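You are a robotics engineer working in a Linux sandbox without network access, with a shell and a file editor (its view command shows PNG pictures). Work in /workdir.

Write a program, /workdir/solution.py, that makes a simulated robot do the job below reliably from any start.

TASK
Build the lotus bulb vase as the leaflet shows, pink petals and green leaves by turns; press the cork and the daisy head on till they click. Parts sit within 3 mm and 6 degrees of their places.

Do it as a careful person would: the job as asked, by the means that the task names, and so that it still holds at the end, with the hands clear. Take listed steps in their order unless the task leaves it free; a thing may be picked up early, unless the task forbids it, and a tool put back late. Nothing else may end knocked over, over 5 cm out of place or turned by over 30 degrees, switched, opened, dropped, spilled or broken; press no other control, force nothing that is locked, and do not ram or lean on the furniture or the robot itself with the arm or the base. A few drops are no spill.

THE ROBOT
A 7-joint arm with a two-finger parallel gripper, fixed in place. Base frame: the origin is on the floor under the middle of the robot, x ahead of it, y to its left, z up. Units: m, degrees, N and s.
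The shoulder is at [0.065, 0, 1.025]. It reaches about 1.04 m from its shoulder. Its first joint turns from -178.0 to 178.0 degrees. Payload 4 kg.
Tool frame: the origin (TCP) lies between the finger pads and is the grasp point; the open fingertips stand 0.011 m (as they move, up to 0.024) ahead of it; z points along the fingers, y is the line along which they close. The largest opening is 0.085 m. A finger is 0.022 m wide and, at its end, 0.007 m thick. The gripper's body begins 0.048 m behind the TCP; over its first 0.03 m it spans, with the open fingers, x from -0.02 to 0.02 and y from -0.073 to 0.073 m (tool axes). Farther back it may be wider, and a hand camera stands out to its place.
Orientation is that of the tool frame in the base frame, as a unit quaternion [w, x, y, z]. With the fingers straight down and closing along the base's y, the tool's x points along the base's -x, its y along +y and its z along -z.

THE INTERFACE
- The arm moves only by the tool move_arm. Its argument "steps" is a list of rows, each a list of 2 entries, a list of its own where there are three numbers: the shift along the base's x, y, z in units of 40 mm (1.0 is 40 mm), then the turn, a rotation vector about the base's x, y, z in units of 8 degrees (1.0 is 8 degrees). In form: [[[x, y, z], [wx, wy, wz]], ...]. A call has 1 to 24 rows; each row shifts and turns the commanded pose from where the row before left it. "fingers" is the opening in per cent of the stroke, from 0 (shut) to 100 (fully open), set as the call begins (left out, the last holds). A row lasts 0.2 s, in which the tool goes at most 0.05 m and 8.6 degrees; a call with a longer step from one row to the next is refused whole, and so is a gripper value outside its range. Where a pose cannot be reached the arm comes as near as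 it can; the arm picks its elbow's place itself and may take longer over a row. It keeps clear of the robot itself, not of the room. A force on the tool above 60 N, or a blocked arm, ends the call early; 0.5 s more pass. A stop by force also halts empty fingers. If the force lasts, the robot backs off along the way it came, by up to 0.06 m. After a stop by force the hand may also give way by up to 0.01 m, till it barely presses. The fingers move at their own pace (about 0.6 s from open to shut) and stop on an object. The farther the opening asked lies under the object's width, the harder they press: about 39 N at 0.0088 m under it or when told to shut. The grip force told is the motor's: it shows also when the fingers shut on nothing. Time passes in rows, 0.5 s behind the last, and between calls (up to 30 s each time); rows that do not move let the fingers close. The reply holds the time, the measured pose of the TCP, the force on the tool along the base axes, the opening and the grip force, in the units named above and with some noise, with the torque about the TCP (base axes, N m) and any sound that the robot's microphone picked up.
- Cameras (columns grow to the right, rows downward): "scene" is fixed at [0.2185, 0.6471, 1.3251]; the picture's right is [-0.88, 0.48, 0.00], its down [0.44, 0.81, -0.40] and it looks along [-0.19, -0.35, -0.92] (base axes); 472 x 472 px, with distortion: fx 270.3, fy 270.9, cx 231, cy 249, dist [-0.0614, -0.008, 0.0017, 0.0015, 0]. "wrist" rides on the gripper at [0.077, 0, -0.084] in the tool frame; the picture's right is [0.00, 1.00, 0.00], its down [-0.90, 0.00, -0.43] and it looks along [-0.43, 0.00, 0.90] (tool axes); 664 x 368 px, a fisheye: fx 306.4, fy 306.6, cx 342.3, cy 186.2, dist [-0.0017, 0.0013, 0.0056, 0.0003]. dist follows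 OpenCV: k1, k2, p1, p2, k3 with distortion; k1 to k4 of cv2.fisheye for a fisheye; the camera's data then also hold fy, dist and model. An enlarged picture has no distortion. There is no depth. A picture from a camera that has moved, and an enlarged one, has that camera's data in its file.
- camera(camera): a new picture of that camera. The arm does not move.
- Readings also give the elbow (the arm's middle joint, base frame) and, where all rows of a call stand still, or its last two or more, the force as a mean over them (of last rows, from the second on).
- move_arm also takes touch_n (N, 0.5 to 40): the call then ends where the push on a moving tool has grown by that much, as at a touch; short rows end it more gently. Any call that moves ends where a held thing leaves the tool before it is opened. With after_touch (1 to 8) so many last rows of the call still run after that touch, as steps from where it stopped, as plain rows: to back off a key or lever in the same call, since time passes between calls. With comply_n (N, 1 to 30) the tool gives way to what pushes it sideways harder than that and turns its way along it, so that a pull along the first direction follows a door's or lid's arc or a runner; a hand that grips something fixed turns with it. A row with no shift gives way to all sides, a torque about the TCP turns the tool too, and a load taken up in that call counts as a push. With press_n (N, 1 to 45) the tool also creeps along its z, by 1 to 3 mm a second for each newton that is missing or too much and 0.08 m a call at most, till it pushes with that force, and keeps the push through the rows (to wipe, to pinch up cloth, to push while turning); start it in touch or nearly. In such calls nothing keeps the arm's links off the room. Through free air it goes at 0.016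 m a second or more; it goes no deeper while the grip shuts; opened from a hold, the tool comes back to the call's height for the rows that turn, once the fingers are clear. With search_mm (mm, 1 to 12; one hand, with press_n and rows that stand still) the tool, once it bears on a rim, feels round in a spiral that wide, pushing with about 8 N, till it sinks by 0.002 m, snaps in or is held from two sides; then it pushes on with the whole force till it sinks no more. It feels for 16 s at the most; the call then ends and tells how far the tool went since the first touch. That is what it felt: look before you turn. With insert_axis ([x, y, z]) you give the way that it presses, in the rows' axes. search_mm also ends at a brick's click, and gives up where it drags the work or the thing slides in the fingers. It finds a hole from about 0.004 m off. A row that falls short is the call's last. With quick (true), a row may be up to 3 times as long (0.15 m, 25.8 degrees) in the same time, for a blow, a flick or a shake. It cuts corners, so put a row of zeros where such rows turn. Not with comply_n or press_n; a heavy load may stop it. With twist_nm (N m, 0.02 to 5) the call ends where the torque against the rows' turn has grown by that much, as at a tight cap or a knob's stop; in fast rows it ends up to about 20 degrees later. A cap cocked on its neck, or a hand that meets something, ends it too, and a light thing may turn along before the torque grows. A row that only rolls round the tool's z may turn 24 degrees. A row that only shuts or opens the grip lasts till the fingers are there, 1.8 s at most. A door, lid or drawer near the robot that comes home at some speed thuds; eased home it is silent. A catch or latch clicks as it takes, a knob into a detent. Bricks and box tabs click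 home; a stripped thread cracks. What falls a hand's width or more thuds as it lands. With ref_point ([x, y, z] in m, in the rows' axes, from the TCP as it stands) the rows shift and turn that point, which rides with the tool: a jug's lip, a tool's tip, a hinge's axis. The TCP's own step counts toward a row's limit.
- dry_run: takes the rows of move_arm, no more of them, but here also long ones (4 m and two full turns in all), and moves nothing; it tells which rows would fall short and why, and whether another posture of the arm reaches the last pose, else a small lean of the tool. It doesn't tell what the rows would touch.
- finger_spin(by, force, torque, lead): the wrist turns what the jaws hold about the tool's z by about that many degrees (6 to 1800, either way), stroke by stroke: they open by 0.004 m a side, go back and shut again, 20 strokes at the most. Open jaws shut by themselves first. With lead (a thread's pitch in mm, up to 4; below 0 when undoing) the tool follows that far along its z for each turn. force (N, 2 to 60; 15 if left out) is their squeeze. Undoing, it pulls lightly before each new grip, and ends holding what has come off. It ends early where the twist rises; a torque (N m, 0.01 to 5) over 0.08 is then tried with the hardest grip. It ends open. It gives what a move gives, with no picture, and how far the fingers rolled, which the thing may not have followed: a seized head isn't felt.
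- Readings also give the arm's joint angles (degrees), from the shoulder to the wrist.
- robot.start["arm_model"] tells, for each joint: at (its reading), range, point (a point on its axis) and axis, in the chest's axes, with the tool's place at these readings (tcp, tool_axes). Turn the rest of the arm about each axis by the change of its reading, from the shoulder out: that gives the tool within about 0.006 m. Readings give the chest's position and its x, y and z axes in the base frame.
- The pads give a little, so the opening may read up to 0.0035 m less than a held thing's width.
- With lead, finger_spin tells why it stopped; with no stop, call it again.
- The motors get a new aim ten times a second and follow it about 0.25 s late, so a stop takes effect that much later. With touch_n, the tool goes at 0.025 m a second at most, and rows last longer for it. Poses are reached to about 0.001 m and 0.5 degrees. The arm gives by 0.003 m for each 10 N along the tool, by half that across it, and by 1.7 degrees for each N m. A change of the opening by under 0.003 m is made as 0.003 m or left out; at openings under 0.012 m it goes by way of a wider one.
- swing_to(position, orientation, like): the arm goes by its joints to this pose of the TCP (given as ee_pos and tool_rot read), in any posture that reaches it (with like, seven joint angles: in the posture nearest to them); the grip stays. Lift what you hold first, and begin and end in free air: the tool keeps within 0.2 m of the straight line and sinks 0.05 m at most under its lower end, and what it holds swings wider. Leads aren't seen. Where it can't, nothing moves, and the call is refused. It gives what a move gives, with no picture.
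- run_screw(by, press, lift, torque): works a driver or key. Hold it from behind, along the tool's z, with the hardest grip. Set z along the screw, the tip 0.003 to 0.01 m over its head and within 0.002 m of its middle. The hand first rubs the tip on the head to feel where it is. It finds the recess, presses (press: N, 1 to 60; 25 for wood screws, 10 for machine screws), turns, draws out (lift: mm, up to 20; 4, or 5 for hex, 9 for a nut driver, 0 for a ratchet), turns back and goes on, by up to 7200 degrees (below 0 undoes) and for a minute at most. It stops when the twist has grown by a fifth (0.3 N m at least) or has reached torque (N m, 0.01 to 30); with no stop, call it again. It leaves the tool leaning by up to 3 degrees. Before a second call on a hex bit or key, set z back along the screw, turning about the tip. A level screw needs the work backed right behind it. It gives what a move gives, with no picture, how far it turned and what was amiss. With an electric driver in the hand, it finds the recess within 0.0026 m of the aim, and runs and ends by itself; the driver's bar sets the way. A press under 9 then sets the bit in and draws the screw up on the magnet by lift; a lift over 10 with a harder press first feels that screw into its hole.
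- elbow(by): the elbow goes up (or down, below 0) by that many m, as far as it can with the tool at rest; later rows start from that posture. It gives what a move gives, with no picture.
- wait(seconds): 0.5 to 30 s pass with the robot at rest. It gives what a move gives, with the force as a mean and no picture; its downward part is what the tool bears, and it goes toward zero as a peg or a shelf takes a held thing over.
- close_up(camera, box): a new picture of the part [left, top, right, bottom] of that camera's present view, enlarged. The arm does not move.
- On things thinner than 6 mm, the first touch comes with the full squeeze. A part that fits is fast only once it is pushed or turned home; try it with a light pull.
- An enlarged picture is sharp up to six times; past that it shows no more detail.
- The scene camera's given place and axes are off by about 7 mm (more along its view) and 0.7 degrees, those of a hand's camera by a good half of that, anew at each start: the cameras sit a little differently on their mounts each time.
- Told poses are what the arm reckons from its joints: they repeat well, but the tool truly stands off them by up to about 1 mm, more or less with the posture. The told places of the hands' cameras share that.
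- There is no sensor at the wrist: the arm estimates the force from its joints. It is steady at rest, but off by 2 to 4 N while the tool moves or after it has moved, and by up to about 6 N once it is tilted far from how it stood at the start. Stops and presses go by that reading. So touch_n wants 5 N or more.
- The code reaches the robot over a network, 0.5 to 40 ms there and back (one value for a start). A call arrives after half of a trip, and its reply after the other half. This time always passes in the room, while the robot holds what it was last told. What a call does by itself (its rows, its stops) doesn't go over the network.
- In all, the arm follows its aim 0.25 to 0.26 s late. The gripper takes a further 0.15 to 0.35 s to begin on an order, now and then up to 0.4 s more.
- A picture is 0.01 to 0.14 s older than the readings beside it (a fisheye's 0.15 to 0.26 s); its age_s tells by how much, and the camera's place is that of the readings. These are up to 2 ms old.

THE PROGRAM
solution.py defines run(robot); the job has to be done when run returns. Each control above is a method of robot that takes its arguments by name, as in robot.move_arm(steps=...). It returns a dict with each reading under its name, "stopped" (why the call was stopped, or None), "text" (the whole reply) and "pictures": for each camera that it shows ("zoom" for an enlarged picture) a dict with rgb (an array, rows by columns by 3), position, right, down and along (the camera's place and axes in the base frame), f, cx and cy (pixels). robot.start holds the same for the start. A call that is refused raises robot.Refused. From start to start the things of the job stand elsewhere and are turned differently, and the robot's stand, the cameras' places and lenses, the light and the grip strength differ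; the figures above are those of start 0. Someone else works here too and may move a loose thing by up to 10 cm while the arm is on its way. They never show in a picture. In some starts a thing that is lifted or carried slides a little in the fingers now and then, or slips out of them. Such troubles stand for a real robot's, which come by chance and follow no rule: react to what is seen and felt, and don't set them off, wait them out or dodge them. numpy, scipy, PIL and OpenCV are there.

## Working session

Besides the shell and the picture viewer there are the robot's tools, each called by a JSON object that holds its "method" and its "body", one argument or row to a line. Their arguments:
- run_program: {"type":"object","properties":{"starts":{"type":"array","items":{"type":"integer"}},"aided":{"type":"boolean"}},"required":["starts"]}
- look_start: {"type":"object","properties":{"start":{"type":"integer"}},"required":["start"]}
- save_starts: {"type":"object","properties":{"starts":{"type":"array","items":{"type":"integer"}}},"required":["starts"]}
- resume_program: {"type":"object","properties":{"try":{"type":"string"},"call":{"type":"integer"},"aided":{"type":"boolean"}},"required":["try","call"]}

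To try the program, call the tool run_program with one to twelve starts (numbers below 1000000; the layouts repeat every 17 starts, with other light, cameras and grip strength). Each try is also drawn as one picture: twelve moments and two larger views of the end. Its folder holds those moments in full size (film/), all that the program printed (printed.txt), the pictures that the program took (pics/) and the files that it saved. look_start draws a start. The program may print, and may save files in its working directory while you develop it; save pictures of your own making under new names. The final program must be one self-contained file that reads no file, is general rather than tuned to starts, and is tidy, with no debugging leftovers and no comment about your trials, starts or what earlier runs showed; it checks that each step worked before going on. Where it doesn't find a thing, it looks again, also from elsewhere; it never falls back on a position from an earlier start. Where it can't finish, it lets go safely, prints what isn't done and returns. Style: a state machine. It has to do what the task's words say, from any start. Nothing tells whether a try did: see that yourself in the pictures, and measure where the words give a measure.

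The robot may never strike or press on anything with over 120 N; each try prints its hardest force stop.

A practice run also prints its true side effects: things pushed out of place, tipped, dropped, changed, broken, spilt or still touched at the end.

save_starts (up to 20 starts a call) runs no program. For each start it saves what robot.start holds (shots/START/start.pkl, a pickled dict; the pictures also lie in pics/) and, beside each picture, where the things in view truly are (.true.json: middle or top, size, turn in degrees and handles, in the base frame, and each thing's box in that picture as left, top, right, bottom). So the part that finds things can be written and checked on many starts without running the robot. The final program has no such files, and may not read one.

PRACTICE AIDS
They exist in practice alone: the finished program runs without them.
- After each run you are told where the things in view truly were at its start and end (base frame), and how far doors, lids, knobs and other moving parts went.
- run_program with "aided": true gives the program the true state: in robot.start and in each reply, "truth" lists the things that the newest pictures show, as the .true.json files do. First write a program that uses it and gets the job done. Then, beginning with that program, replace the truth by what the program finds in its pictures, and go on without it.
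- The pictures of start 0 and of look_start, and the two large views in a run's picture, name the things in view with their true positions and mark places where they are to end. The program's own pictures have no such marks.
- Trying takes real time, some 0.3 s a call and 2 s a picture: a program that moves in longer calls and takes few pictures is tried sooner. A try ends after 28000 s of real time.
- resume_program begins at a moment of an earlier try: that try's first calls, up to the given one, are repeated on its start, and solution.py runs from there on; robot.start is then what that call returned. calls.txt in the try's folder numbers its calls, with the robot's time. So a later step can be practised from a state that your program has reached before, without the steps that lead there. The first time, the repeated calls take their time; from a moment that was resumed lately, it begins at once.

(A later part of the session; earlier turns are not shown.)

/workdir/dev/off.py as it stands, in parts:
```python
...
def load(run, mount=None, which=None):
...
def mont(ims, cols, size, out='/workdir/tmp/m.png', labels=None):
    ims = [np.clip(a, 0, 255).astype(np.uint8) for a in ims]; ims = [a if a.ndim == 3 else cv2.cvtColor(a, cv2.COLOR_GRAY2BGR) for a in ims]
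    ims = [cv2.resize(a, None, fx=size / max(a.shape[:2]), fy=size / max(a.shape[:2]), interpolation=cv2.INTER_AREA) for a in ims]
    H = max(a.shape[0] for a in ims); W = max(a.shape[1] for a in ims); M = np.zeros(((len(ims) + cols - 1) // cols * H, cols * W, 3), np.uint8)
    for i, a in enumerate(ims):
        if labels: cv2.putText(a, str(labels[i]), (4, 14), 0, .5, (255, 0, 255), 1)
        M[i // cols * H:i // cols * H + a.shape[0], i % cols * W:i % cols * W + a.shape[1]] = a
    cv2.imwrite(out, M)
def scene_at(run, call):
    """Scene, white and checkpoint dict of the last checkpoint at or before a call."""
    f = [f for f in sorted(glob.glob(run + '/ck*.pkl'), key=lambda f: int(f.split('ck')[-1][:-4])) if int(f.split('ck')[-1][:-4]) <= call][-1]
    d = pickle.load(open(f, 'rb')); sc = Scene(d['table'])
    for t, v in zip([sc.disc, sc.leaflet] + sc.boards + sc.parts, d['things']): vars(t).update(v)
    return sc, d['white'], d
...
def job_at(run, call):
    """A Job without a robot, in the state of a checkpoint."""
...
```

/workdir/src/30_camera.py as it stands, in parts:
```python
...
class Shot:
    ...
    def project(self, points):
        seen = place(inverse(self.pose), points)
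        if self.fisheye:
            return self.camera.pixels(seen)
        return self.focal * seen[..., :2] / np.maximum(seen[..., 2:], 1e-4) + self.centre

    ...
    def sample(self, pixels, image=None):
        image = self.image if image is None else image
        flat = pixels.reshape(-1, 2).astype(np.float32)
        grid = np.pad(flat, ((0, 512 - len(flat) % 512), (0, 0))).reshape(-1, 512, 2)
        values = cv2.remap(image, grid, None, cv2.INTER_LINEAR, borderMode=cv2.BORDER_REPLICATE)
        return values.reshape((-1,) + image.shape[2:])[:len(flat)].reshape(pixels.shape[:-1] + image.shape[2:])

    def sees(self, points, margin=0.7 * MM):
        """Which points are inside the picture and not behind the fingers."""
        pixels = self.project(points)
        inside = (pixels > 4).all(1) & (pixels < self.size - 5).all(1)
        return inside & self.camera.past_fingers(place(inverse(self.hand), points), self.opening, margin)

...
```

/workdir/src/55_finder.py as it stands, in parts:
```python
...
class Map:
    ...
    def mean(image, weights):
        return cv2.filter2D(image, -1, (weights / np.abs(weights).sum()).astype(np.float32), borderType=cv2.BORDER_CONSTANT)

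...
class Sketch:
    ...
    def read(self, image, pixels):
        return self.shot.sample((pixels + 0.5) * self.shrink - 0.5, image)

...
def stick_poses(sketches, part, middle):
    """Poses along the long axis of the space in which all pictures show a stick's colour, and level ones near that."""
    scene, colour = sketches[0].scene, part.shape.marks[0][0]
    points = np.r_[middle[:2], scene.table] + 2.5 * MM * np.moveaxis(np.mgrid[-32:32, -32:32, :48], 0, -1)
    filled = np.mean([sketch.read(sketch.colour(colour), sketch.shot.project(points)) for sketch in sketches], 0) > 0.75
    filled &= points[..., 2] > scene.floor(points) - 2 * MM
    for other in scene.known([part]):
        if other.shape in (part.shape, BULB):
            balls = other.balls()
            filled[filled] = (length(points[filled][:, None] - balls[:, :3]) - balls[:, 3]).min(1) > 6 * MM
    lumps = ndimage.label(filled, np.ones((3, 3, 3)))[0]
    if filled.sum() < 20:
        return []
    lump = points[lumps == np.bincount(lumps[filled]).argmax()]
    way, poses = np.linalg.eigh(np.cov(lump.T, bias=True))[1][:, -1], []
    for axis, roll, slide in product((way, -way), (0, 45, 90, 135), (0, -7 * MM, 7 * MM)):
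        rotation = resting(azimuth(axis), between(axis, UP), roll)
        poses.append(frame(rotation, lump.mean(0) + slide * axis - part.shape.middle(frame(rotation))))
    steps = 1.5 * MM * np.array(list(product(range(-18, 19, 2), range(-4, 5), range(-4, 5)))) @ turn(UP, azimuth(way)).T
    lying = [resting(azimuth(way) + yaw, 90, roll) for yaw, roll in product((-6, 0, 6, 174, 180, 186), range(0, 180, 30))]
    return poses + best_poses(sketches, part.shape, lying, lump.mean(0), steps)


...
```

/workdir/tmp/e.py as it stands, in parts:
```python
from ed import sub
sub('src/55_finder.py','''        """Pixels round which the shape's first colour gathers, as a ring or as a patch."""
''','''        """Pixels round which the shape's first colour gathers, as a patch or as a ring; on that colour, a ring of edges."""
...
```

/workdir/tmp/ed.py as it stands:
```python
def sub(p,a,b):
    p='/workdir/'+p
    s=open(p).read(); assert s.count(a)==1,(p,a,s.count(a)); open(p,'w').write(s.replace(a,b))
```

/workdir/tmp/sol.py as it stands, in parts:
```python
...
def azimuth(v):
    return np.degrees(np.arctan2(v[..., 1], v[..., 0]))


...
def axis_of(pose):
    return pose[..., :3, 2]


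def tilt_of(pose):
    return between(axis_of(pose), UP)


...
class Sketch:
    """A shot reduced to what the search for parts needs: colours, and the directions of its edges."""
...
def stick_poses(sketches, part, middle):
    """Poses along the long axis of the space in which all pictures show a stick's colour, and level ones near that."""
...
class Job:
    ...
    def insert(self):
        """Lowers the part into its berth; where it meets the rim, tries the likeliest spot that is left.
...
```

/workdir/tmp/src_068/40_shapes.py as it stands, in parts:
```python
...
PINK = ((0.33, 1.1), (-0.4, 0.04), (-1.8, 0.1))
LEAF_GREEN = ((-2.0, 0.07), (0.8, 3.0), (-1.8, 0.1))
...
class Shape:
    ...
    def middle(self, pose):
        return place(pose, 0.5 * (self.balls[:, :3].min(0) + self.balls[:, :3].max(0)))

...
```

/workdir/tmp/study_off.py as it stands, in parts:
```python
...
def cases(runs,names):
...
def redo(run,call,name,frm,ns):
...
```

```bash
cd /workdir && cat > tmp/t1.py <<'E'
import sys; sys.path.insert(0,'/workdir/tmp')
from study_off import *
for run,call,name,ok,me,su,mid,frm,ns in cases(['runs/066_start210'],('petal','leaf')):
    if ns[0] in (130,133):
        print(ns,ok,me,su,mid,frm)
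        r,b,part,shots,t=redo(run,call,name,frm,ns)
        job=job_at(run,call); part=next(p for p in job.scene.parts if p.name==name and p.pose is None)
        sk=[Sketch(s,job.scene,job.lookout.white) for s in shots]
        ps=stick_poses(sk,part,frm); print(len(ps), [(part.shape.middle(p)*1e3,azimuth(axis_of(p)),tilt_of(p)) for p in ps[:1]])
        ims=[cv2.resize(k.colour(part.shape.marks[0][0])*255,(420,420)) for k in sk]
mont(ims,3,420)
E
python3 tmp/t1.py; grep -n "LEAF_GREEN\|^PINK\|STEM_GREEN =" src/40_shapes.py | head
```

```text
[130, 131, 132] True 0.94 0.66 [0.39 0.43 0.77] [0.38 0.41 0.76]
34 [(array([387.77, 425.31, 767.06]), np.float64(126.78586379964511), np.float64(71.70889873751902))]
[133, 134, 135] True 0.98 0.86 [0.39 0.43 0.77] [0.39 0.43 0.77]
34 [(array([394.25, 415.21, 762.71]), np.float64(138.92850761091435), np.float64(76.68828901756564))]
10:PINK = ((0.33, 1.1), (-0.4, 0.04), (-1.8, 0.1))
11:LEAF_GREEN = ((-2.0, 0.07), (0.8, 3.0), (-1.8, 0.1))
12:STEM_GREEN = ((-2.5, -0.6), (0.6, 3.0), (-1.8, 0.2))
336:PETAL, LEAF = Stick(88, pinkness, PINK), Stick(66, greenness, LEAF_GREEN)
```

View /workdir/tmp/m.png

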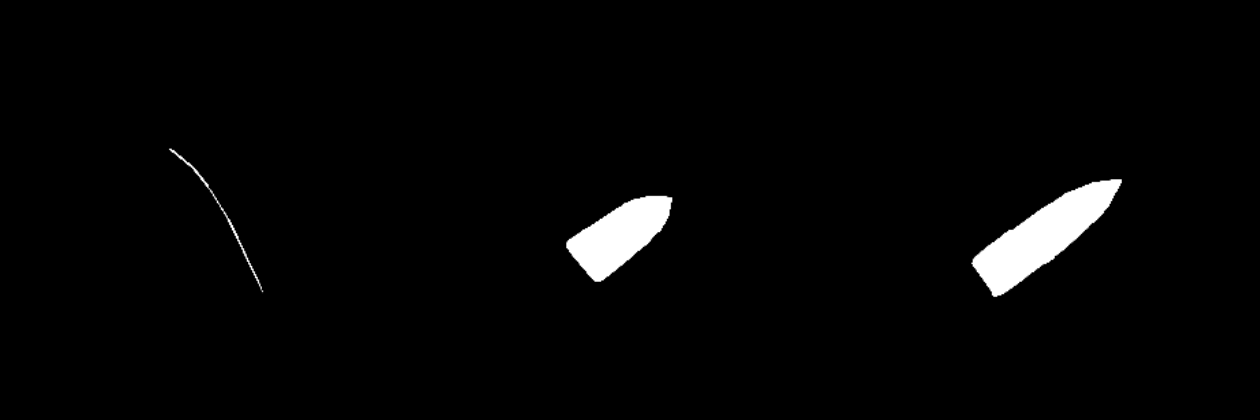

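```bash
cd /workdir && sed -n 1,40p src/40_shapes.py; cat > tmp/t2.py <<'E'
import sys; sys.path.insert(0,'/workdir/tmp')
from study_off import *
vals={'petal':[],'leaf':[]}
for run,call,name,ok,me,su,mid,frm,ns in cases(glob.glob('runs/065_start*')+glob.glob('runs/066_start*')+glob.glob('runs/057_start*'),('petal','leaf')):
    if not ok or su<.55: continue
    sc,white,d=scene_at(run,call)
    for s in load(run,d['mount'],ns).values():
        px=s.project(mid[None])
        if not s.sees(mid[None])[0]: continue
        vals[name].append(np.log((s.sample(px)[0]+6)/(white+6)))
for k,v in vals.items():
    v=np.array(v); print(k,len(v))
    for nm,x in (('r-g',v[:,0]-v[:,1]),('g-b',v[:,1]-v[:,2]),('g',v[:,1])): print('  ',nm,np.percentile(x,[0,2,5,10,25,50,75,90,95,98,100]))
E
python3 tmp/t2.py
```

```text
# ------------------------------------------------------------------------------------ shapes
# Sizes are written in mm.  Every shape stands on its own z axis.

# The hand's pose in the part's frame, the width held, how awkward it is, and a shift (tool axes) that presses it on the floor.
Grip = namedtuple("Grip", "hand width cost sink", defaults=[np.zeros(3)])

# Colours, as ranges of log(red / green), log(green / blue) and log(green), measured against the disc's white.
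PINK = ((0.33, 1.1), (-0.4, 0.04), (-1.8, 0.1))
LEAF_GREEN = ((-2.0, 0.07), (0.8, 3.0), (-1.8, 0.1))
STEM_GREEN = ((-2.5, -0.6), (0.6, 3.0), (-1.8, 0.2))
YELLOW = ((0.08, 0.32), (1.0, 3.5), (-0.9, 0.5))
TAN = ((0.245, 0.46), (0.38, 1.3), (-1.6, 0.1))
SALMON = ((0.18, 0.55), (-0.08, 0.16), (-0.75, 0.5))
WHITE = ((-0.1, 0.09), (-0.12, 0.15), (-1.0, 0.6))
BLACK = ((-1.5, 1.5), (-1.5, 1.5), (-5.0, -1.7))
PALE_WOOD = ((0.06, 0.32), (0.18, 0.6), (-0.8, 0.5))


def pinkness(rgb):
    return (0.5 * (rgb[..., 0] + rgb[..., 2]) - rgb[..., 1]) / (rgb.mean(-1) + 10)


def greenness(rgb):
    return (rgb[..., 1] - 0.7 * rgb[..., 0] - 0.3 * rgb[..., 2]) / (rgb.mean(-1) + 10)


def darkness(rgb):
    return -np.log(rgb.mean(-1) + 20)


def line(a, b, outward, spacing):
    count = max(1, int(length(b - a) / spacing))
    share = (np.arange(count)[:, None] + 0.5) / count
    return a + share * (b - a), np.tile(unit(b - a), (count, 1)), np.tile(outward, (count, 1))


def circle(radius, height, spacing):
    outward = heading(np.linspace(0, 360, max(12, int(2 * np.pi * radius / spacing)), endpoint=False))
petal 150
   r-g [0.27 0.29 0.31 0.34 0.4  0.42 0.45 0.49 0.5  0.51 0.53]
   g-b [-0.22 -0.21 -0.21 -0.2  -0.2  -0.19 -0.18 -0.14 -0.14 -0.14 -0.13]
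   g [-0.88 -0.76 -0.68 -0.61 -0.44 -0.35 -0.3  -0.24 -0.2  -0.15 -0.13]
leaf 89
   r-g [-1.36 -1.34 -1.3  -1.25 -1.2  -1.09 -0.81 -0.41 -0.31 -0.16 -0.06]
   g-b [0.21 0.3  0.35 0.51 0.85 1.05 1.21 1.34 1.51 1.71 2.05]
   g [-1.38 -1.14 -0.99 -0.81 -0.54 -0.46 -0.39 -0.29 -0.25 -0.19 -0.08]
```

```bash
cd /workdir/tmp && cat > e5.py <<'E'
from ed import sub
sub('src/40_shapes.py','''STEM_GREEN = ((-2.5''','''IN_GLARE = {PINK: ((0.22, 0.5), (-0.4, -0.05), (-1.0, 0.4)), LEAF_GREEN: ((-2.0, -0.1), (0.15, 1.0), (-1.0, 0.4))}
STEM_GREEN = ((-2.5''')
sub('src/55_finder.py','''    filled = np.mean([sketch.read(sketch.colour(colour), sketch.shot.project(points)) for sketch in sketches], 0) > 0.75
''','''    filled = np.mean([sketch.read(np.maximum(sketch.colour(colour), sketch.colour(IN_GLARE[colour])), sketch.shot.project(points))
                      for sketch in sketches], 0) > 0.75
''')
s=open('/workdir/src/40_shapes.py').read()
l=[x for x in s.split('\n') if x.startswith('IN_GLARE')][0]
s=s.replace(l+'\n','').replace("PALE_WOOD = ((0.06, 0.32), (0.18, 0.6), (-0.8, 0.5))\n","PALE_WOOD = ((0.06, 0.32), (0.18, 0.6), (-0.8, 0.5))\n"+l+'\n')
open('/workdir/src/40_shapes.py','w').write(s)
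E
python3 e5.py; cd ..
R="runs/069_start207 runs/057_start* runs/065_start* runs/066_start*"; timeout 560 python3 tmp/study_off.py 0 2 $R > tmp/a.txt & R="runs/069_start207 runs/057_start* runs/065_start* runs/066_start*"; timeout 560 python3 tmp/study_off.py 1 2 $R > tmp/b.txt; wait; cat tmp/a.txt tmp/b.txt | wc -l; cat tmp/a.txt tmp/b.txt | awk '$5!=$9 || $13>1.5 || /ERR/' | cut -c1-150 | head -40
```

```text
116
069_start207 144 petal was False 0.4 0.21 now True 0.79 0.59 moved 31.2 [516. 277. 788.] tilt 89/153 6s
069_start207 185 petal was False 0.6 0.36 now True 0.81 0.68 moved 20.7 [516. 277. 788.] tilt 91/153 6s
069_start207 206 petal was False 0.4 0.28 now True 0.87 0.70 moved 21.6 [516. 276. 788.] tilt 90/153 7s
069_start207 239 petal was False 0.44 0.25 now True 0.81 0.58 moved 30.1 [516. 276. 789.] tilt 90/154 6s
057_start89 44 petal was True 0.67 0.43 now True 1.01 0.64 moved 23.4 [240. 618. 780.] tilt 89/89 6s
057_start89 89 leaf was True 1.04 0.77 now True 1.05 0.89 moved 2.2 [283. 630. 777.] tilt 90/69 5s
066_start200 109 leaf was True 0.44 0.76 now True 1.00 0.90 moved 8.9 [414. 606. 768.] tilt 90/95 5s
066_start205 54 petal was False 0.64 0.17 now True 0.90 0.57 moved 20.9 [454. 491. 773.] tilt 104/96 7s
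066_start210 44 petal was False 0.55 0.26 now True 0.81 0.52 moved 18.1 [331. 384. 778.] tilt 87/90 6s
066_start210 103 leaf was False 0.58 0.29 now True 0.99 0.67 moved 12.3 [388. 435. 774.] tilt 114/104 7s
066_start210 118 leaf was False 0.4 0.21 now False 0.39 0.10 moved 2.8 [665. 171. 814.] tilt 178/89 5s
066_start210 186 leaf was True 0.84 0.43 now True 1.01 0.75 moved 4.9 [401. 433. 766.] tilt 91/47 6s
069_start207 136 petal was False 0.63 0.32 now True 0.83 0.60 moved 19.4 [516. 276. 787.] tilt 91/154 6s
069_start207 181 petal was False 0.45 0.22 now False 0.58 0.35 moved 6.5 [503. 292. 788.] tilt 90/25 6s
069_start207 192 petal was False 0.45 0.29 now True 0.78 0.55 moved 30.1 [516. 277. 789.] tilt 90/154 6s
069_start207 232 petal was False 0.64 0.25 now True 0.86 0.57 moved 25.8 [515. 275. 790.] tilt 89/154 5s
057_start89 82 leaf was False 0.32 0.19 now True 1.03 0.75 moved 26.0 [283. 630. 779.] tilt 91/95 6s
065_start125 47 petal was True 1.04 0.66 now True 1.01 0.81 moved 2.6 [245. 485. 776.] tilt 89/70 6s
065_start125 171 petal was True 0.96 0.6 now True 1.02 0.88 moved 2.9 [572. 121. 766.] tilt 90/114 6s
066_start210 112 leaf was False 0.72 0.29 now True 1.00 0.81 moved 2.8 [388. 435. 773.] tilt 114/98 5s
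066_start210 183 leaf was True 0.89 0.67 now True 1.03 0.85 moved 5.2 [401. 433. 766.] tilt 91/48 5s
```

```bash
cd /workdir; cat build.sh; ls; ls src; wc -l src/*.py; diff -r src tmp/src_068 | head -300
```

```text
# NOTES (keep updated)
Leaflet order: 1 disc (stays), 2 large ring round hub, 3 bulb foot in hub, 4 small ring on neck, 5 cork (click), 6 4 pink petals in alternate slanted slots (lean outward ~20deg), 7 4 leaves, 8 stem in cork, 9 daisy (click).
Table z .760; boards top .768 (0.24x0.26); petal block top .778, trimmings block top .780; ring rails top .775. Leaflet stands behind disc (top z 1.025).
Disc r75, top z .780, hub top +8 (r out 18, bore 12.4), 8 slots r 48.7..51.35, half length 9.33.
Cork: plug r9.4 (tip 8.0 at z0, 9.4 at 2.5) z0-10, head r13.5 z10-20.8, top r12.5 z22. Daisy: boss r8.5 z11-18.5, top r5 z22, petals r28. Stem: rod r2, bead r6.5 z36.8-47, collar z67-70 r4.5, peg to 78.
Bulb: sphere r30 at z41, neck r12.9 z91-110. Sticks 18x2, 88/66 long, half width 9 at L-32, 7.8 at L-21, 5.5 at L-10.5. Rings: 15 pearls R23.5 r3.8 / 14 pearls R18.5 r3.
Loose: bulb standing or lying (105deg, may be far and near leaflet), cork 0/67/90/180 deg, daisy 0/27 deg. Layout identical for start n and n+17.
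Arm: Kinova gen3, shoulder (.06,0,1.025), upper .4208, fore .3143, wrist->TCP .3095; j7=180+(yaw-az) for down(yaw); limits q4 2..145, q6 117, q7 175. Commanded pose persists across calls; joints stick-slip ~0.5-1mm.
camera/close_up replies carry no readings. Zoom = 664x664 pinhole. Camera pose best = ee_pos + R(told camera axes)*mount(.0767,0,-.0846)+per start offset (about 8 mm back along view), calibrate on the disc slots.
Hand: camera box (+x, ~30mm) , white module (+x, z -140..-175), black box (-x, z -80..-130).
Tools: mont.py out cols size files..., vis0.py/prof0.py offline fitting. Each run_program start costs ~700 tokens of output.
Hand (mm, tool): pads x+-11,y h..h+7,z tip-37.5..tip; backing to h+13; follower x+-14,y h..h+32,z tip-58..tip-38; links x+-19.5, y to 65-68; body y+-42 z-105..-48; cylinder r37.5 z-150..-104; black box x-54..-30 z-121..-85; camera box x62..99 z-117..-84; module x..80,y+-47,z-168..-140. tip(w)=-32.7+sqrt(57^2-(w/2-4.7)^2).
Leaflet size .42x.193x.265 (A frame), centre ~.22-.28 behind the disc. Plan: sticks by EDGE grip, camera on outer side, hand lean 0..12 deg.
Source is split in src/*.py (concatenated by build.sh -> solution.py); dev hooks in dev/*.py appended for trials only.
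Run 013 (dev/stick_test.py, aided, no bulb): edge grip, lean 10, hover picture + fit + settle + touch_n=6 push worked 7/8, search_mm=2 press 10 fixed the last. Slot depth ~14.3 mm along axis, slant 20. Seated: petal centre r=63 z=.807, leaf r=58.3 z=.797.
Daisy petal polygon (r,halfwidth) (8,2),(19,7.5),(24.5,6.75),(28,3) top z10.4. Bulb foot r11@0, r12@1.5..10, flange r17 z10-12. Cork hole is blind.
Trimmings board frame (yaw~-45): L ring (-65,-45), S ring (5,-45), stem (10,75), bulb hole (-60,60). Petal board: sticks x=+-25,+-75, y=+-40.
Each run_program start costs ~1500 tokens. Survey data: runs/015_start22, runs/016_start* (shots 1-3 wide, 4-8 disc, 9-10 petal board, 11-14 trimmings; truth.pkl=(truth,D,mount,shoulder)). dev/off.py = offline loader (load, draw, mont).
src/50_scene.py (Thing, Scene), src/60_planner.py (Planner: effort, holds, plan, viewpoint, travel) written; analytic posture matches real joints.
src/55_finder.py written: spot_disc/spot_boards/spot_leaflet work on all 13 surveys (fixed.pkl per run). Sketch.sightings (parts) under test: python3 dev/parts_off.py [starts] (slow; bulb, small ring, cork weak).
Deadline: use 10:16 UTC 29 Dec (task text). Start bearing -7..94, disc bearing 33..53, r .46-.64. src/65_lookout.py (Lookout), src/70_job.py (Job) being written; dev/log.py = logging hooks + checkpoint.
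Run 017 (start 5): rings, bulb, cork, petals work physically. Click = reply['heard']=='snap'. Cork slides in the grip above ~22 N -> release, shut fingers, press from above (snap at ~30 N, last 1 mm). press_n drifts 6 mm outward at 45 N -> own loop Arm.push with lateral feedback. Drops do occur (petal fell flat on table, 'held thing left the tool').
ck.sh MORE RUN:CALL... [dev files] builds a resume build (stops after MORE parts).
#!/bin/bash
# build.sh [dev files...]  -> solution.py
cd /workdir; cat src/*.py "$@" > solution.py; python3 -m py_compile solution.py
__pycache__
build.sh
cal0.py
cal1.py
ck.sh
dev
ins.py
kin.py
lib0.py
mont.py
pics
prof0.py
runs
shots
show.sh
solution.py
src
start0
story.py
t.py
tmp
vis0.py
10_geometry.py
20_arm.py
30_camera.py
40_shapes.py
50_scene.py
55_finder.py
60_planner.py
65_lookout.py
70_job.py
   161 src/10_geometry.py
   166 src/20_arm.py
   217 src/30_camera.py
   347 src/40_shapes.py
   156 src/50_scene.py
   268 src/55_finder.py
   283 src/60_planner.py
   242 src/65_lookout.py
   505 src/70_job.py
  2345 total
diff -r src/30_camera.py tmp/src_068/30_camera.py
120c120
<         grid = np.pad(flat, ((0, 512 - len(flat) % 512), (0, 0))).reshape(-1, 512, 2)
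---
>         grid = np.pad(flat, ((0, -len(flat) % 512), (0, 0))).reshape(-1, 512, 2)
diff -r src/40_shapes.py tmp/src_068/40_shapes.py
19d18
< IN_GLARE = {PINK: ((0.22, 0.5), (-0.4, -0.05), (-1.0, 0.4)), LEAF_GREEN: ((-2.0, -0.1), (0.15, 1.0), (-1.0, 0.4))}
diff -r src/50_scene.py tmp/src_068/50_scene.py
52,57d51
<     def inland(self, points):
<         """How far points are behind the boards' near sides, which lie along the table's edge."""
<         axes = np.array([thing.pose[:3, 1] for thing in [self.leaflet] + self.boards])
<         away = unit(np.sign(axes @ axes[0]) @ axes)
<         return points @ away - min(origin(board.pose) @ away for board in self.boards) + 0.13
< 
diff -r src/55_finder.py tmp/src_068/55_finder.py
231c231
<     """Poses along the long axis of the space in which all pictures show a stick's colour, and level ones near that."""
---
>     """Poses along the long axis of the space in which all pictures show a stick's colour."""
234,235c234
<     filled = np.mean([sketch.read(np.maximum(sketch.colour(colour), sketch.colour(IN_GLARE[colour])), sketch.shot.project(points))
<                       for sketch in sketches], 0) > 0.75
---
>     filled = np.mean([sketch.read(sketch.colour(colour), sketch.shot.project(points)) for sketch in sketches], 0) > 0.75
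248,251c247,248
<         poses.append(frame(rotation, lump.mean(0) + slide * axis - part.shape.middle(frame(rotation))))
<     steps = 1.5 * MM * np.array(list(product(range(-18, 19, 2), range(-4, 5), range(-4, 5)))) @ turn(UP, azimuth(way)).T
<     lying = [resting(azimuth(way) + yaw, 90, roll) for yaw, roll in product((-6, 0, 6, 174, 180, 186), range(0, 180, 30))]
<     return poses + best_poses(sketches, part.shape, lying, lump.mean(0), steps)
---
>         poses.append(frame(rotation, lump.mean(0) + slide * axis - rotation @ part.shape.marks[0][1].mean(0)))
>     return poses
255,267c252,261
<     """Poses near a point, turned any way at all."""
<     rotations = [resting(yaw, tilt, twist) for tilt, twist in product(part.shape.tilts, part.shape.spins[::3])
<                  for yaw in np.linspace(0, 360, 1 + int(23 * np.sin(np.radians(tilt))), endpoint=False)]
<     return best_poses(sketches, part.shape, rotations, middle, 1.5 * MM * np.array(list(product(range(-6, 7), repeat=3))))
< 
< 
< def best_poses(sketches, shape, rotations, middle, steps):
<     """The poses with one of these rotations, and one of these steps off a point, that agree best with all pictures."""
<     shifts, found = [sketch.shot.project(middle + steps) - sketch.shot.project(middle) for sketch in sketches], []
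<     for rotation in rotations:
<         pose = frame(rotation, middle - shape.middle(frame(rotation)))
<         merits = sum(sketch.merits(shape, pose, sketch.scene.table, shift) for sketch, shift in zip(sketches, shifts))
<         found.append(Sighting(merits.max(), shifted(pose, steps[merits.argmax()])))
---
>     """The poses near a point, turned any way at all, that agree best with all pictures."""
>     shape, floor, found = part.shape, sketches[0].scene.table, []
>     steps = 1.5 * MM * np.array(list(product(range(-6, 7), repeat=3)))
>     shifts = [sketch.shot.project(middle + steps) - sketch.shot.project(middle) for sketch in sketches]
>     for tilt, twist in product(shape.tilts, shape.spins[::3]):
>         for yaw in np.linspace(0, 360, 1 + int(23 * np.sin(np.radians(tilt))), endpoint=False):
>             rotation = resting(yaw, tilt, twist)
>             pose = frame(rotation, middle - shape.middle(frame(rotation)))
>             merits = sum(sketch.merits(shape, pose, floor, shift) for sketch, shift in zip(sketches, shifts))
>             found.append(Sighting(merits.max(), shifted(pose, steps[merits.argmax()])))
diff -r src/60_planner.py tmp/src_068/60_planner.py
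24d23
<     CLIMBS = (0, 0), (0, 0.8), (0.7, 0), (0.35, 3)
140,143c139
<         """The best poses of the shut hand with its tip on top of a part and clear of any step beside it, and their costs.
< 
<         The tip goes on the highest places near the middle; on a stick it may also go anywhere along its length.
<         """
---
>         """The best poses of the shut hand with its tip on top of a part and clear of any step beside it, and their costs."""
148,151c144
<         places = [index for index in np.argsort(misses)[:7] if misses[index] < 4.5 * MM]
<         if isinstance(part.shape, Stick):
<             places += [*range(4, len(balls), 9), 1, len(balls) - 2]
<         for index, rotation in product(set(places), self.TURNS):
---
>         for index, rotation in product([index for index in np.argsort(misses)[:7] if misses[index] < 4.5 * MM], self.TURNS):
161,164c154
<         """Two poses of the shut hand between which its tip drags a part to where it is easier to take.
< 
<         The part may not climb a step or go towards the table's edge, and brushes past other parts only if it must.
<         """
---
>         """Two poses of the shut hand between which its tip drags a part to where it is easier to take."""
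166,167c156,158
<         brink = min(scene.inland(shape.middle(part.pose)), 0.05)
<         sunk, room = max(scene.sunk(shape, part.pose), 0), min(scene.room_for(part, part.pose), 2 * MM)
---
>         away = unit((origin(scene.disc.pose) - self.arm.shoulder) * [1, 1, 0])
>         brink = min(shape.middle(part.pose) @ away, *[origin(board.pose) @ away - 0.07 for board in scene.boards])
>         sunk, room = max(scene.sunk(shape, part.pose), 0), np.clip(scene.room_for(part, part.pose), MM, 2 * MM)
171,173c162,163
<             rooms = np.array([scene.room_for(part, pose) for pose in path])
<             if (scene.inland(shape.middle(path[-1])) > brink and rooms.min() > min(room, 0) - 1.5 * MM and
<                     all(scene.sunk(shape, pose) < sunk + MM for pose in path)):
---
>             if shape.middle(path[-1]) @ away > brink and all(
>                     scene.sunk(shape, pose) < sunk + MM and scene.room_for(part, pose) > room - MM for pose in path):
177d166
<                 total += 10 * np.sum(rooms < max(room - MM, 0))
210,211c199,200
<     def climbed(self, pose, height, pull, upright):
<         """The hand raised to a height, drawn towards the shoulder by a share of the rise, and with less lean."""
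---
>     def climbs(self, pose, height):
>         """Ways from a pose up to a height: straight, drawn towards the shoulder, and with less lean."""
213,221c202,204
<         rotation = hand_turn(hand_yaw(pose), unit(upright * UP - axis_of(pose)))
<         return frame(rotation, origin(pose) + max(height - pose[2, 3], 0) * (UP + pull * inward))
< 
<     def peril(self, hands, load):
<         """How long a way through these hand poses is, with a load counting for more the higher and the nearer the edge it is."""
<         corners, rolls = origin(hands @ frame(origin=load[:, :3].mean(0))), self.arm.posture(hands)[4]
<         points = np.linspace(corners[:-1], corners[1:], 8)
<         weights = 0.04 + np.exp(-(self.scene.inland(points) + 0.03) / (0.015 + 0.25 * (points[..., 2] - self.scene.table)))
<         return weights.mean(0) @ np.maximum(length(np.diff(corners, axis=0)), np.abs(np.diff(rolls)) / 200)
---
>         for pull, upright in ((0, 0), (0, 0.8), (0.7, 0), (0.35, 3)):
>             rotation = hand_turn(hand_yaw(pose), unit(upright * UP - axis_of(pose)))
>             yield self.sweep(pose, frame(rotation, origin(pose) + max(height - pose[2, 3], 0) * (UP + pull * inward)))
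224c207
<         """A clear way up, across and down, as a list of legs; a load is kept low and over the table, an empty hand high."""
---
>         """A clear way up, across and down, as a list of legs; a load is kept low and an empty hand high."""
231c214
<                     all((self.scene.gaps(hands, self.arm.opening, skip, load) > needed).all() for hands in (leg[::-7], leg)))
---
>                     (self.scene.gaps(leg, self.arm.opening, skip, load) > needed).all())
233,248c216,218
<         @lru_cache(None)
<         def top(end, height, climb):
<             return self.climbed(ends[end], height, *climb)
< 
<         @lru_cache(None)
<         def rise(end, height, climb):
<             leg = self.sweep(ends[end], top(end, height, climb))
<             return leg if clear(leg) else None
< 
<         heights = max(origin(ends)[:, 2].min(), lowest) + np.arange(0, 0.3, 0.025)
<         choices = [((0, height, up), (1, height, down)) for height, up, down in product(heights, self.CLIMBS, self.CLIMBS)]
<         if len(load):
<             choices.sort(key=lambda choice: self.peril(np.array([start, top(*choice[0]), top(*choice[1]), goal]), load))
<         for up, down in choices:
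<             if rise(*up) is not None and rise(*down) is not None:
<                 across = self.sweep(top(*up), top(*down))
---
>         for height in max(origin(ends)[:, 2].min(), lowest) + np.arange(0, 0.3, 0.025):
>             for up, down in product(*[filter(clear, self.climbs(pose, height)) for pose in ends]):
>                 across = self.sweep(up[-1], down[-1])
250c220
<                     return [rise(*up), across, rise(*down)[::-1]]
---
>                     return [up, across, down[::-1]]
diff -r src/70_job.py tmp/src_068/70_job.py
30c30
<     HOVER, RIM, SQUEEZE, PRESS, PATIENCE = 14 * MM, 2.3 * MM, 9 * MM, 53.0, 60
---
>     HOVER, RIM, SQUEEZE, PRESS, PATIENCE = 14 * MM, 2.3 * MM, 9 * MM, 53.0, 30
409c409
<         self.setbacks[self.part] += {Lost: 21, OutOfGrasp: 3}.get(type(trouble), 1)
---
>         self.setbacks[self.part] += {Lost: 11, OutOfGrasp: 3}.get(type(trouble), 1)
```

```bash
cd /workdir; cat dev/hooks.py | head -40; echo ------; cat dev/log.py; ./build.sh dev/hooks.py dev/log.py; awk 'length > 138 {print FILENAME": "FNR": "length}' src/*.py; du -sh runs; df -h /workdir | tail -1
```

```text
# ---- dev hooks
import pickle, sys
np.set_printoptions(precision=2, suppress=True, linewidth=200)
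_N = [0]
def _plain(o):
    return dict(rgb=o.rgb, fisheye=o.fisheye, focal=o.focal, centre=o.centre, hand=o.hand, opening=o.opening, mount=o.camera.mount,
                lens={k: v for k, v in o.camera.lens.items()} if o.fisheye else None)
_init = Shot.__init__
def _new(self, camera, picture):
    _init(self, camera, picture); _N[0] += 1; self.n = _N[0]
    d = _plain(self); d['rgb'] = cv2.imencode('.png', self.rgb)[1]
    if d['lens']: d['lens']['rgb'] = d['lens']['rgb'].shape
    pickle.dump(d, open('shot%03d.pkl' % self.n, 'wb'))
Shot.__init__ = _new
def overlay(shot, items, name):
    im = shot.rgb[:, :, ::-1].copy()
    for shape, pose in items:
        for u in shot.project(place(pose, shot.outline(shape, pose)[0])):
            cv2.circle(im, tuple(np.round(u * 16).astype(int).tolist()), 14, (255, 255, 0), -1, cv2.LINE_AA, 4)
    cv2.imwrite('o%03d_%s.jpg' % (shot.n, name), im)
------

import time as _time, re as _re, functools as _ft
_LOG = open('log.txt', 'w'); _J = [None]; _C = [0]
def L(*a):
    print(*a, file=_LOG, flush=True)
class _Spy:
    def __init__(s, r): s.r = r
    def __getattr__(s, k):
        f = getattr(s.r, k)
        if k in ('start', 'Refused'): return f
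        def g(**kw):
            _C[0] += 1
            r = f(**kw)
            if k == 'move_arm':
                opts = {a: b for a, b in kw.items() if a not in ('steps', 'insert_axis')}
                extra = [l for l in r['text'].split('\n') if not _re.match(r'(time|ee_pos|tool_rot|ft_force|torque|grip_width|grasp_force|joint angles|elbow|chest|joints allow|mean force|stopped)', l)]
                if r['stopped'] or extra or set(opts) - {'fingers'} or r['grasp_force'] > 5 and opts or abs(r['ft_force'][2]) > 8:
                    L('     #%d' % _C[0], len(kw['steps']), opts, 'z%.1f' % (r['ee_pos'][2] * 1000), 'F', r['ft_force'], 'w%.1f' % (r['grip_width'] * 1000), r['grasp_force'], '|', (r['stopped'] or '').split(';')[0], '|', ' '.join(extra)[:260])
            return r
        return g
def _wrap(cls, name, post):
    f = getattr(cls, name)
    @_ft.wraps(f)
    def g(self, *a, **k):
        r = f(self, *a, **k); post(self, r, *a, **k); return r
    setattr(cls, name, g)
def _d(a, b):
    m = inverse(a) @ b
    return '%s mm %s deg' % (np.round(origin(m) * 1000, 2), np.round(np.degrees(turn_of(m[:3, :3])), 1))
_last = [None]
_wrap(Camera, 'enlarge', lambda s, r, *a, **k: _last.__setitem__(0, r))
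def _post_measure(s, r, part, guesses, *a, **k):
    L('   measure', part.name, '%.2f/%.2f' % (r.merit, r.support), _d(guesses[0], r.pose), 'shot', _last[0].n, 'of', len(_M[1]), 'off axis', [int(between(q.eye - part.shape.middle(r.pose), axis_of(r.pose))) for q in _M[1]]); overlay(_last[0], [(part.shape, r.pose)], part.name.replace(' ', ''))
_wrap(Lookout, 'measure', _post_measure)
def _post_held(s, r, part, held):
    _post_measure(s, r, part, [s.arm.pose @ held]); pickle.dump((part.name, held, inverse(s.arm.pose) @ r.pose), open('held%03d.pkl' % _last[0].n, 'wb'))
_wrap(Lookout, 'measure_held', _post_held)
_conf0 = Lookout.confirm
def _conf(s, part):
    old = part.shape.middle(part.pose); r = _conf0(s, part)
    L('   confirm', part.name, r, '%.2f/%.2f' % _M[0][:2], '%s tilt %.1f moved %s' % (np.round(part.shape.middle(part.pose) * 1000, 1), tilt_of(part.pose), np.round((part.shape.middle(part.pose) - old) * 1000, 1)), 'shot', _last[0].n)
    overlay(_last[0], [(part.shape, part.pose)], 'c_' + part.name.replace(' ', ''))
    return r
Lookout.confirm = _conf
_M = [None, None]
_wrap(Lookout, 'match', lambda s, r, part, shots, *a, **k: (_M.__setitem__(0, r), _M.__setitem__(1, shots)))
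def _post_study(s, r, part, guesses):
    m = _M[0]
    L('   study', part.name, r, '%.2f/%.2f' % m[:2], np.round(part.shape.middle(m.pose) * 1000, 1), 'axis az %.0f tilt %.1f' % (azimuth(axis_of(m.pose)), tilt_of(m.pose)), 'x tilt %.1f' % between(m.pose[:3, 0], UP), 'sunk %.1f' % (s.scene.sunk(part.shape, m.pose) * 1000), 'from', np.round(part.shape.middle(guesses[0]) * 1000), 'shots', [q.n for q in _M[1]], 'cpu %.0f' % _time.process_time())
    for q in _M[1]: overlay(q, [(part.shape, m.pose)], 's_' + part.name.replace(' ', ''))
_wrap(Lookout, 'study', _post_study)
_wrap(Lookout, 'enter', lambda s, r, *a: L('   missing', [p.name for p in s.scene.parts if p.pose is None]))
_wrap(Planner, 'plan', lambda s, r, part, *a, **k: L('   plan w%.0f cost %.2f lean %.0f->%.0f roll %.0f->%.0f final %s' % (r.grip.width * 1000, r.grip.cost, -1 if r.hand is None else between(-axis_of(r.hand), UP), between(-axis_of(r.release), UP), s.arm.posture(r.release if r.hand is None else r.hand)[4], s.arm.posture(r.release)[4], (r.berth.base.name, r.berth.seat)), np.round(origin(r.grip.hand) * 1000, 1), 'pitch %.0f' % between(-axis_of(r.grip.hand), UP), 'open %.0f' % (r.opening * 1000), 'cpu %.0f' % _time.process_time()))
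_fit0 = fit
def fit(shape, guess, *a, **k):
    r = _fit0(shape, guess, *a, **k)
    if isinstance(shape, Slots): L('   disc %.2f' % r[1], _d(guess, r[0]), 'shot', _last[0].n)
    return r
def _state(job):
    sc = job.scene; things = [sc.disc, sc.leaflet] + sc.boards + sc.parts
    return dict(things=[{k: v for k, v in vars(t).items() if k != 'shape'} for t in things], table=sc.table, mount=job.camera.mount, white=job.lookout.white,
                seated={sc.parts.index(p): s.seat for p, s in job.seated.items()}, shoulder=job.arm.shoulder, links=job.arm.links, aim=job.arm.aim, n=_N[0], call=_C[0], lens=job.camera.lens)
def _restore(job, d):
    sc = job.scene
    for t, v in zip([sc.disc, sc.leaflet] + sc.boards + sc.parts, d['things']):
        vars(t).update(v)
        if t.last is not None and t.last.shape == (3,): t.last = frame(origin=t.last) if t.pose is None else None
    sc.table = d['table']; job.camera.mount = d['mount']; job.lookout.white = d['white']; job.seated = {}
    for i, s in d['seated'].items(): job.seated[sc.parts[i]] = next(b for b in job.free_seats(sc.parts[i].name) if b.seat == s)
    job.once_seated = set(job.seated); job.arm.aim = job.arm.pose if d['aim'] is None else d['aim']; _N[0] = d['n']; _C[0] = d['call'] + 2
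def _logged(name):
    f = getattr(Job, name)
    @_ft.wraps(f)
    def g(self, *a):
        L('%s %s #%d cpu %.0f' % (name.upper(), self.part.name if self.part else '', _C[0], _time.process_time()), *a[1:])
        if name == 'recover':
            print(_C[0], end=' ')
            if not isinstance(a[1], Setback): import traceback; print(''.join(traceback.format_exception(a[1])[-4:]))
        if name in ('choose', 'locate'):
            d = _state(self); d['lens'] = dict(d['lens'], rgb=np.zeros(d['lens']['rgb'].shape[:2] + (0,))); pickle.dump(d, open('ck%03d.pkl' % _C[0], 'wb'))
            if len(self.seated) >= globals().get('STOP_AFTER', 99): return None
        if name in ('release', 'recover') and self.plan is not None and self.held is not None and self.plan.berth.base.pose is not None: L('   short %.2f' % (self.offset()[2] * 1000))
        _J[0] = self
        r = f(self, *a)
        if name == 'check': L('   off', _d(self.part.shape.twin(self.nearest_seat(self.part.pose).pose, self.part.pose), self.part.pose))
        return r
    setattr(Job, name, g)
for _n in 'survey choose locate approach grasp carry set_down insert press straighten release check leave recover back_out stand_back give_up find_base drag centre put_down'.split():
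    if hasattr(Job, _n): _logged(_n)
_run0 = run
def run(robot):
    if 'CHECKPOINTS' in globals():
        import base64; at = np.array(robot.wait(seconds=.5)['ee_pos'])
        d = min((pickle.loads(base64.b64decode(c)) for c in CHECKPOINTS), key=lambda d: 0 if d['aim'] is None else length(origin(d['aim']) - at))
        globals()['STOP_AFTER'] = len(d['seated']) + MORE; _C[0] = 0
        def _ainit(s, r):
            s.robot = r; s.clicked = False; s.shoulder = d['shoulder']; s.links = d['links']; s.take(r.wait(seconds=.5)); s.aim = s.pose
        def _cinit(s, arm): s.arm = arm; s.lens = d['lens']
        Arm.__init__ = _ainit; Camera.__init__ = _cinit
        def _survey(self): _restore(self, d); return self.choose
        Job.survey = _survey
    _run0(_Spy(robot)); print('calls', _C[0], 'shots', _N[0], 'cpu %.0f' % _time.process_time())

_ta0 = Job.try_again
def _ta(self, force, by=(0, 0), rock=0.0):
    if rock: L('   rock', rock)
    return _ta0(self, force, by, rock)
Job.try_again = _ta
_follow0 = Arm.follow
def _follow(self, poses, **k):
    r = _follow0(self, poses, **k); j = _J[0]
    if 'touch_n' in k and j and j.held is not None and j.plan.berth.entry:
        L('       at', np.round(j.offset() * 1000, 1), 'aim', np.round(origin(inverse(j.target()) @ poses[-1] @ j.held)[:2] * 1000, 1))
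    return r
Arm.follow = _follow
_rim0 = spot_rim
def spot_rim(shots, pose, half):
    r = _rim0(shots, pose, half); L('   rim %.2f' % r.merit, _d(pose, r.pose)); return r
src/55_finder.py: 109: 139
18G	runs
/dev/vda        252G   20G   62G  25% /
```

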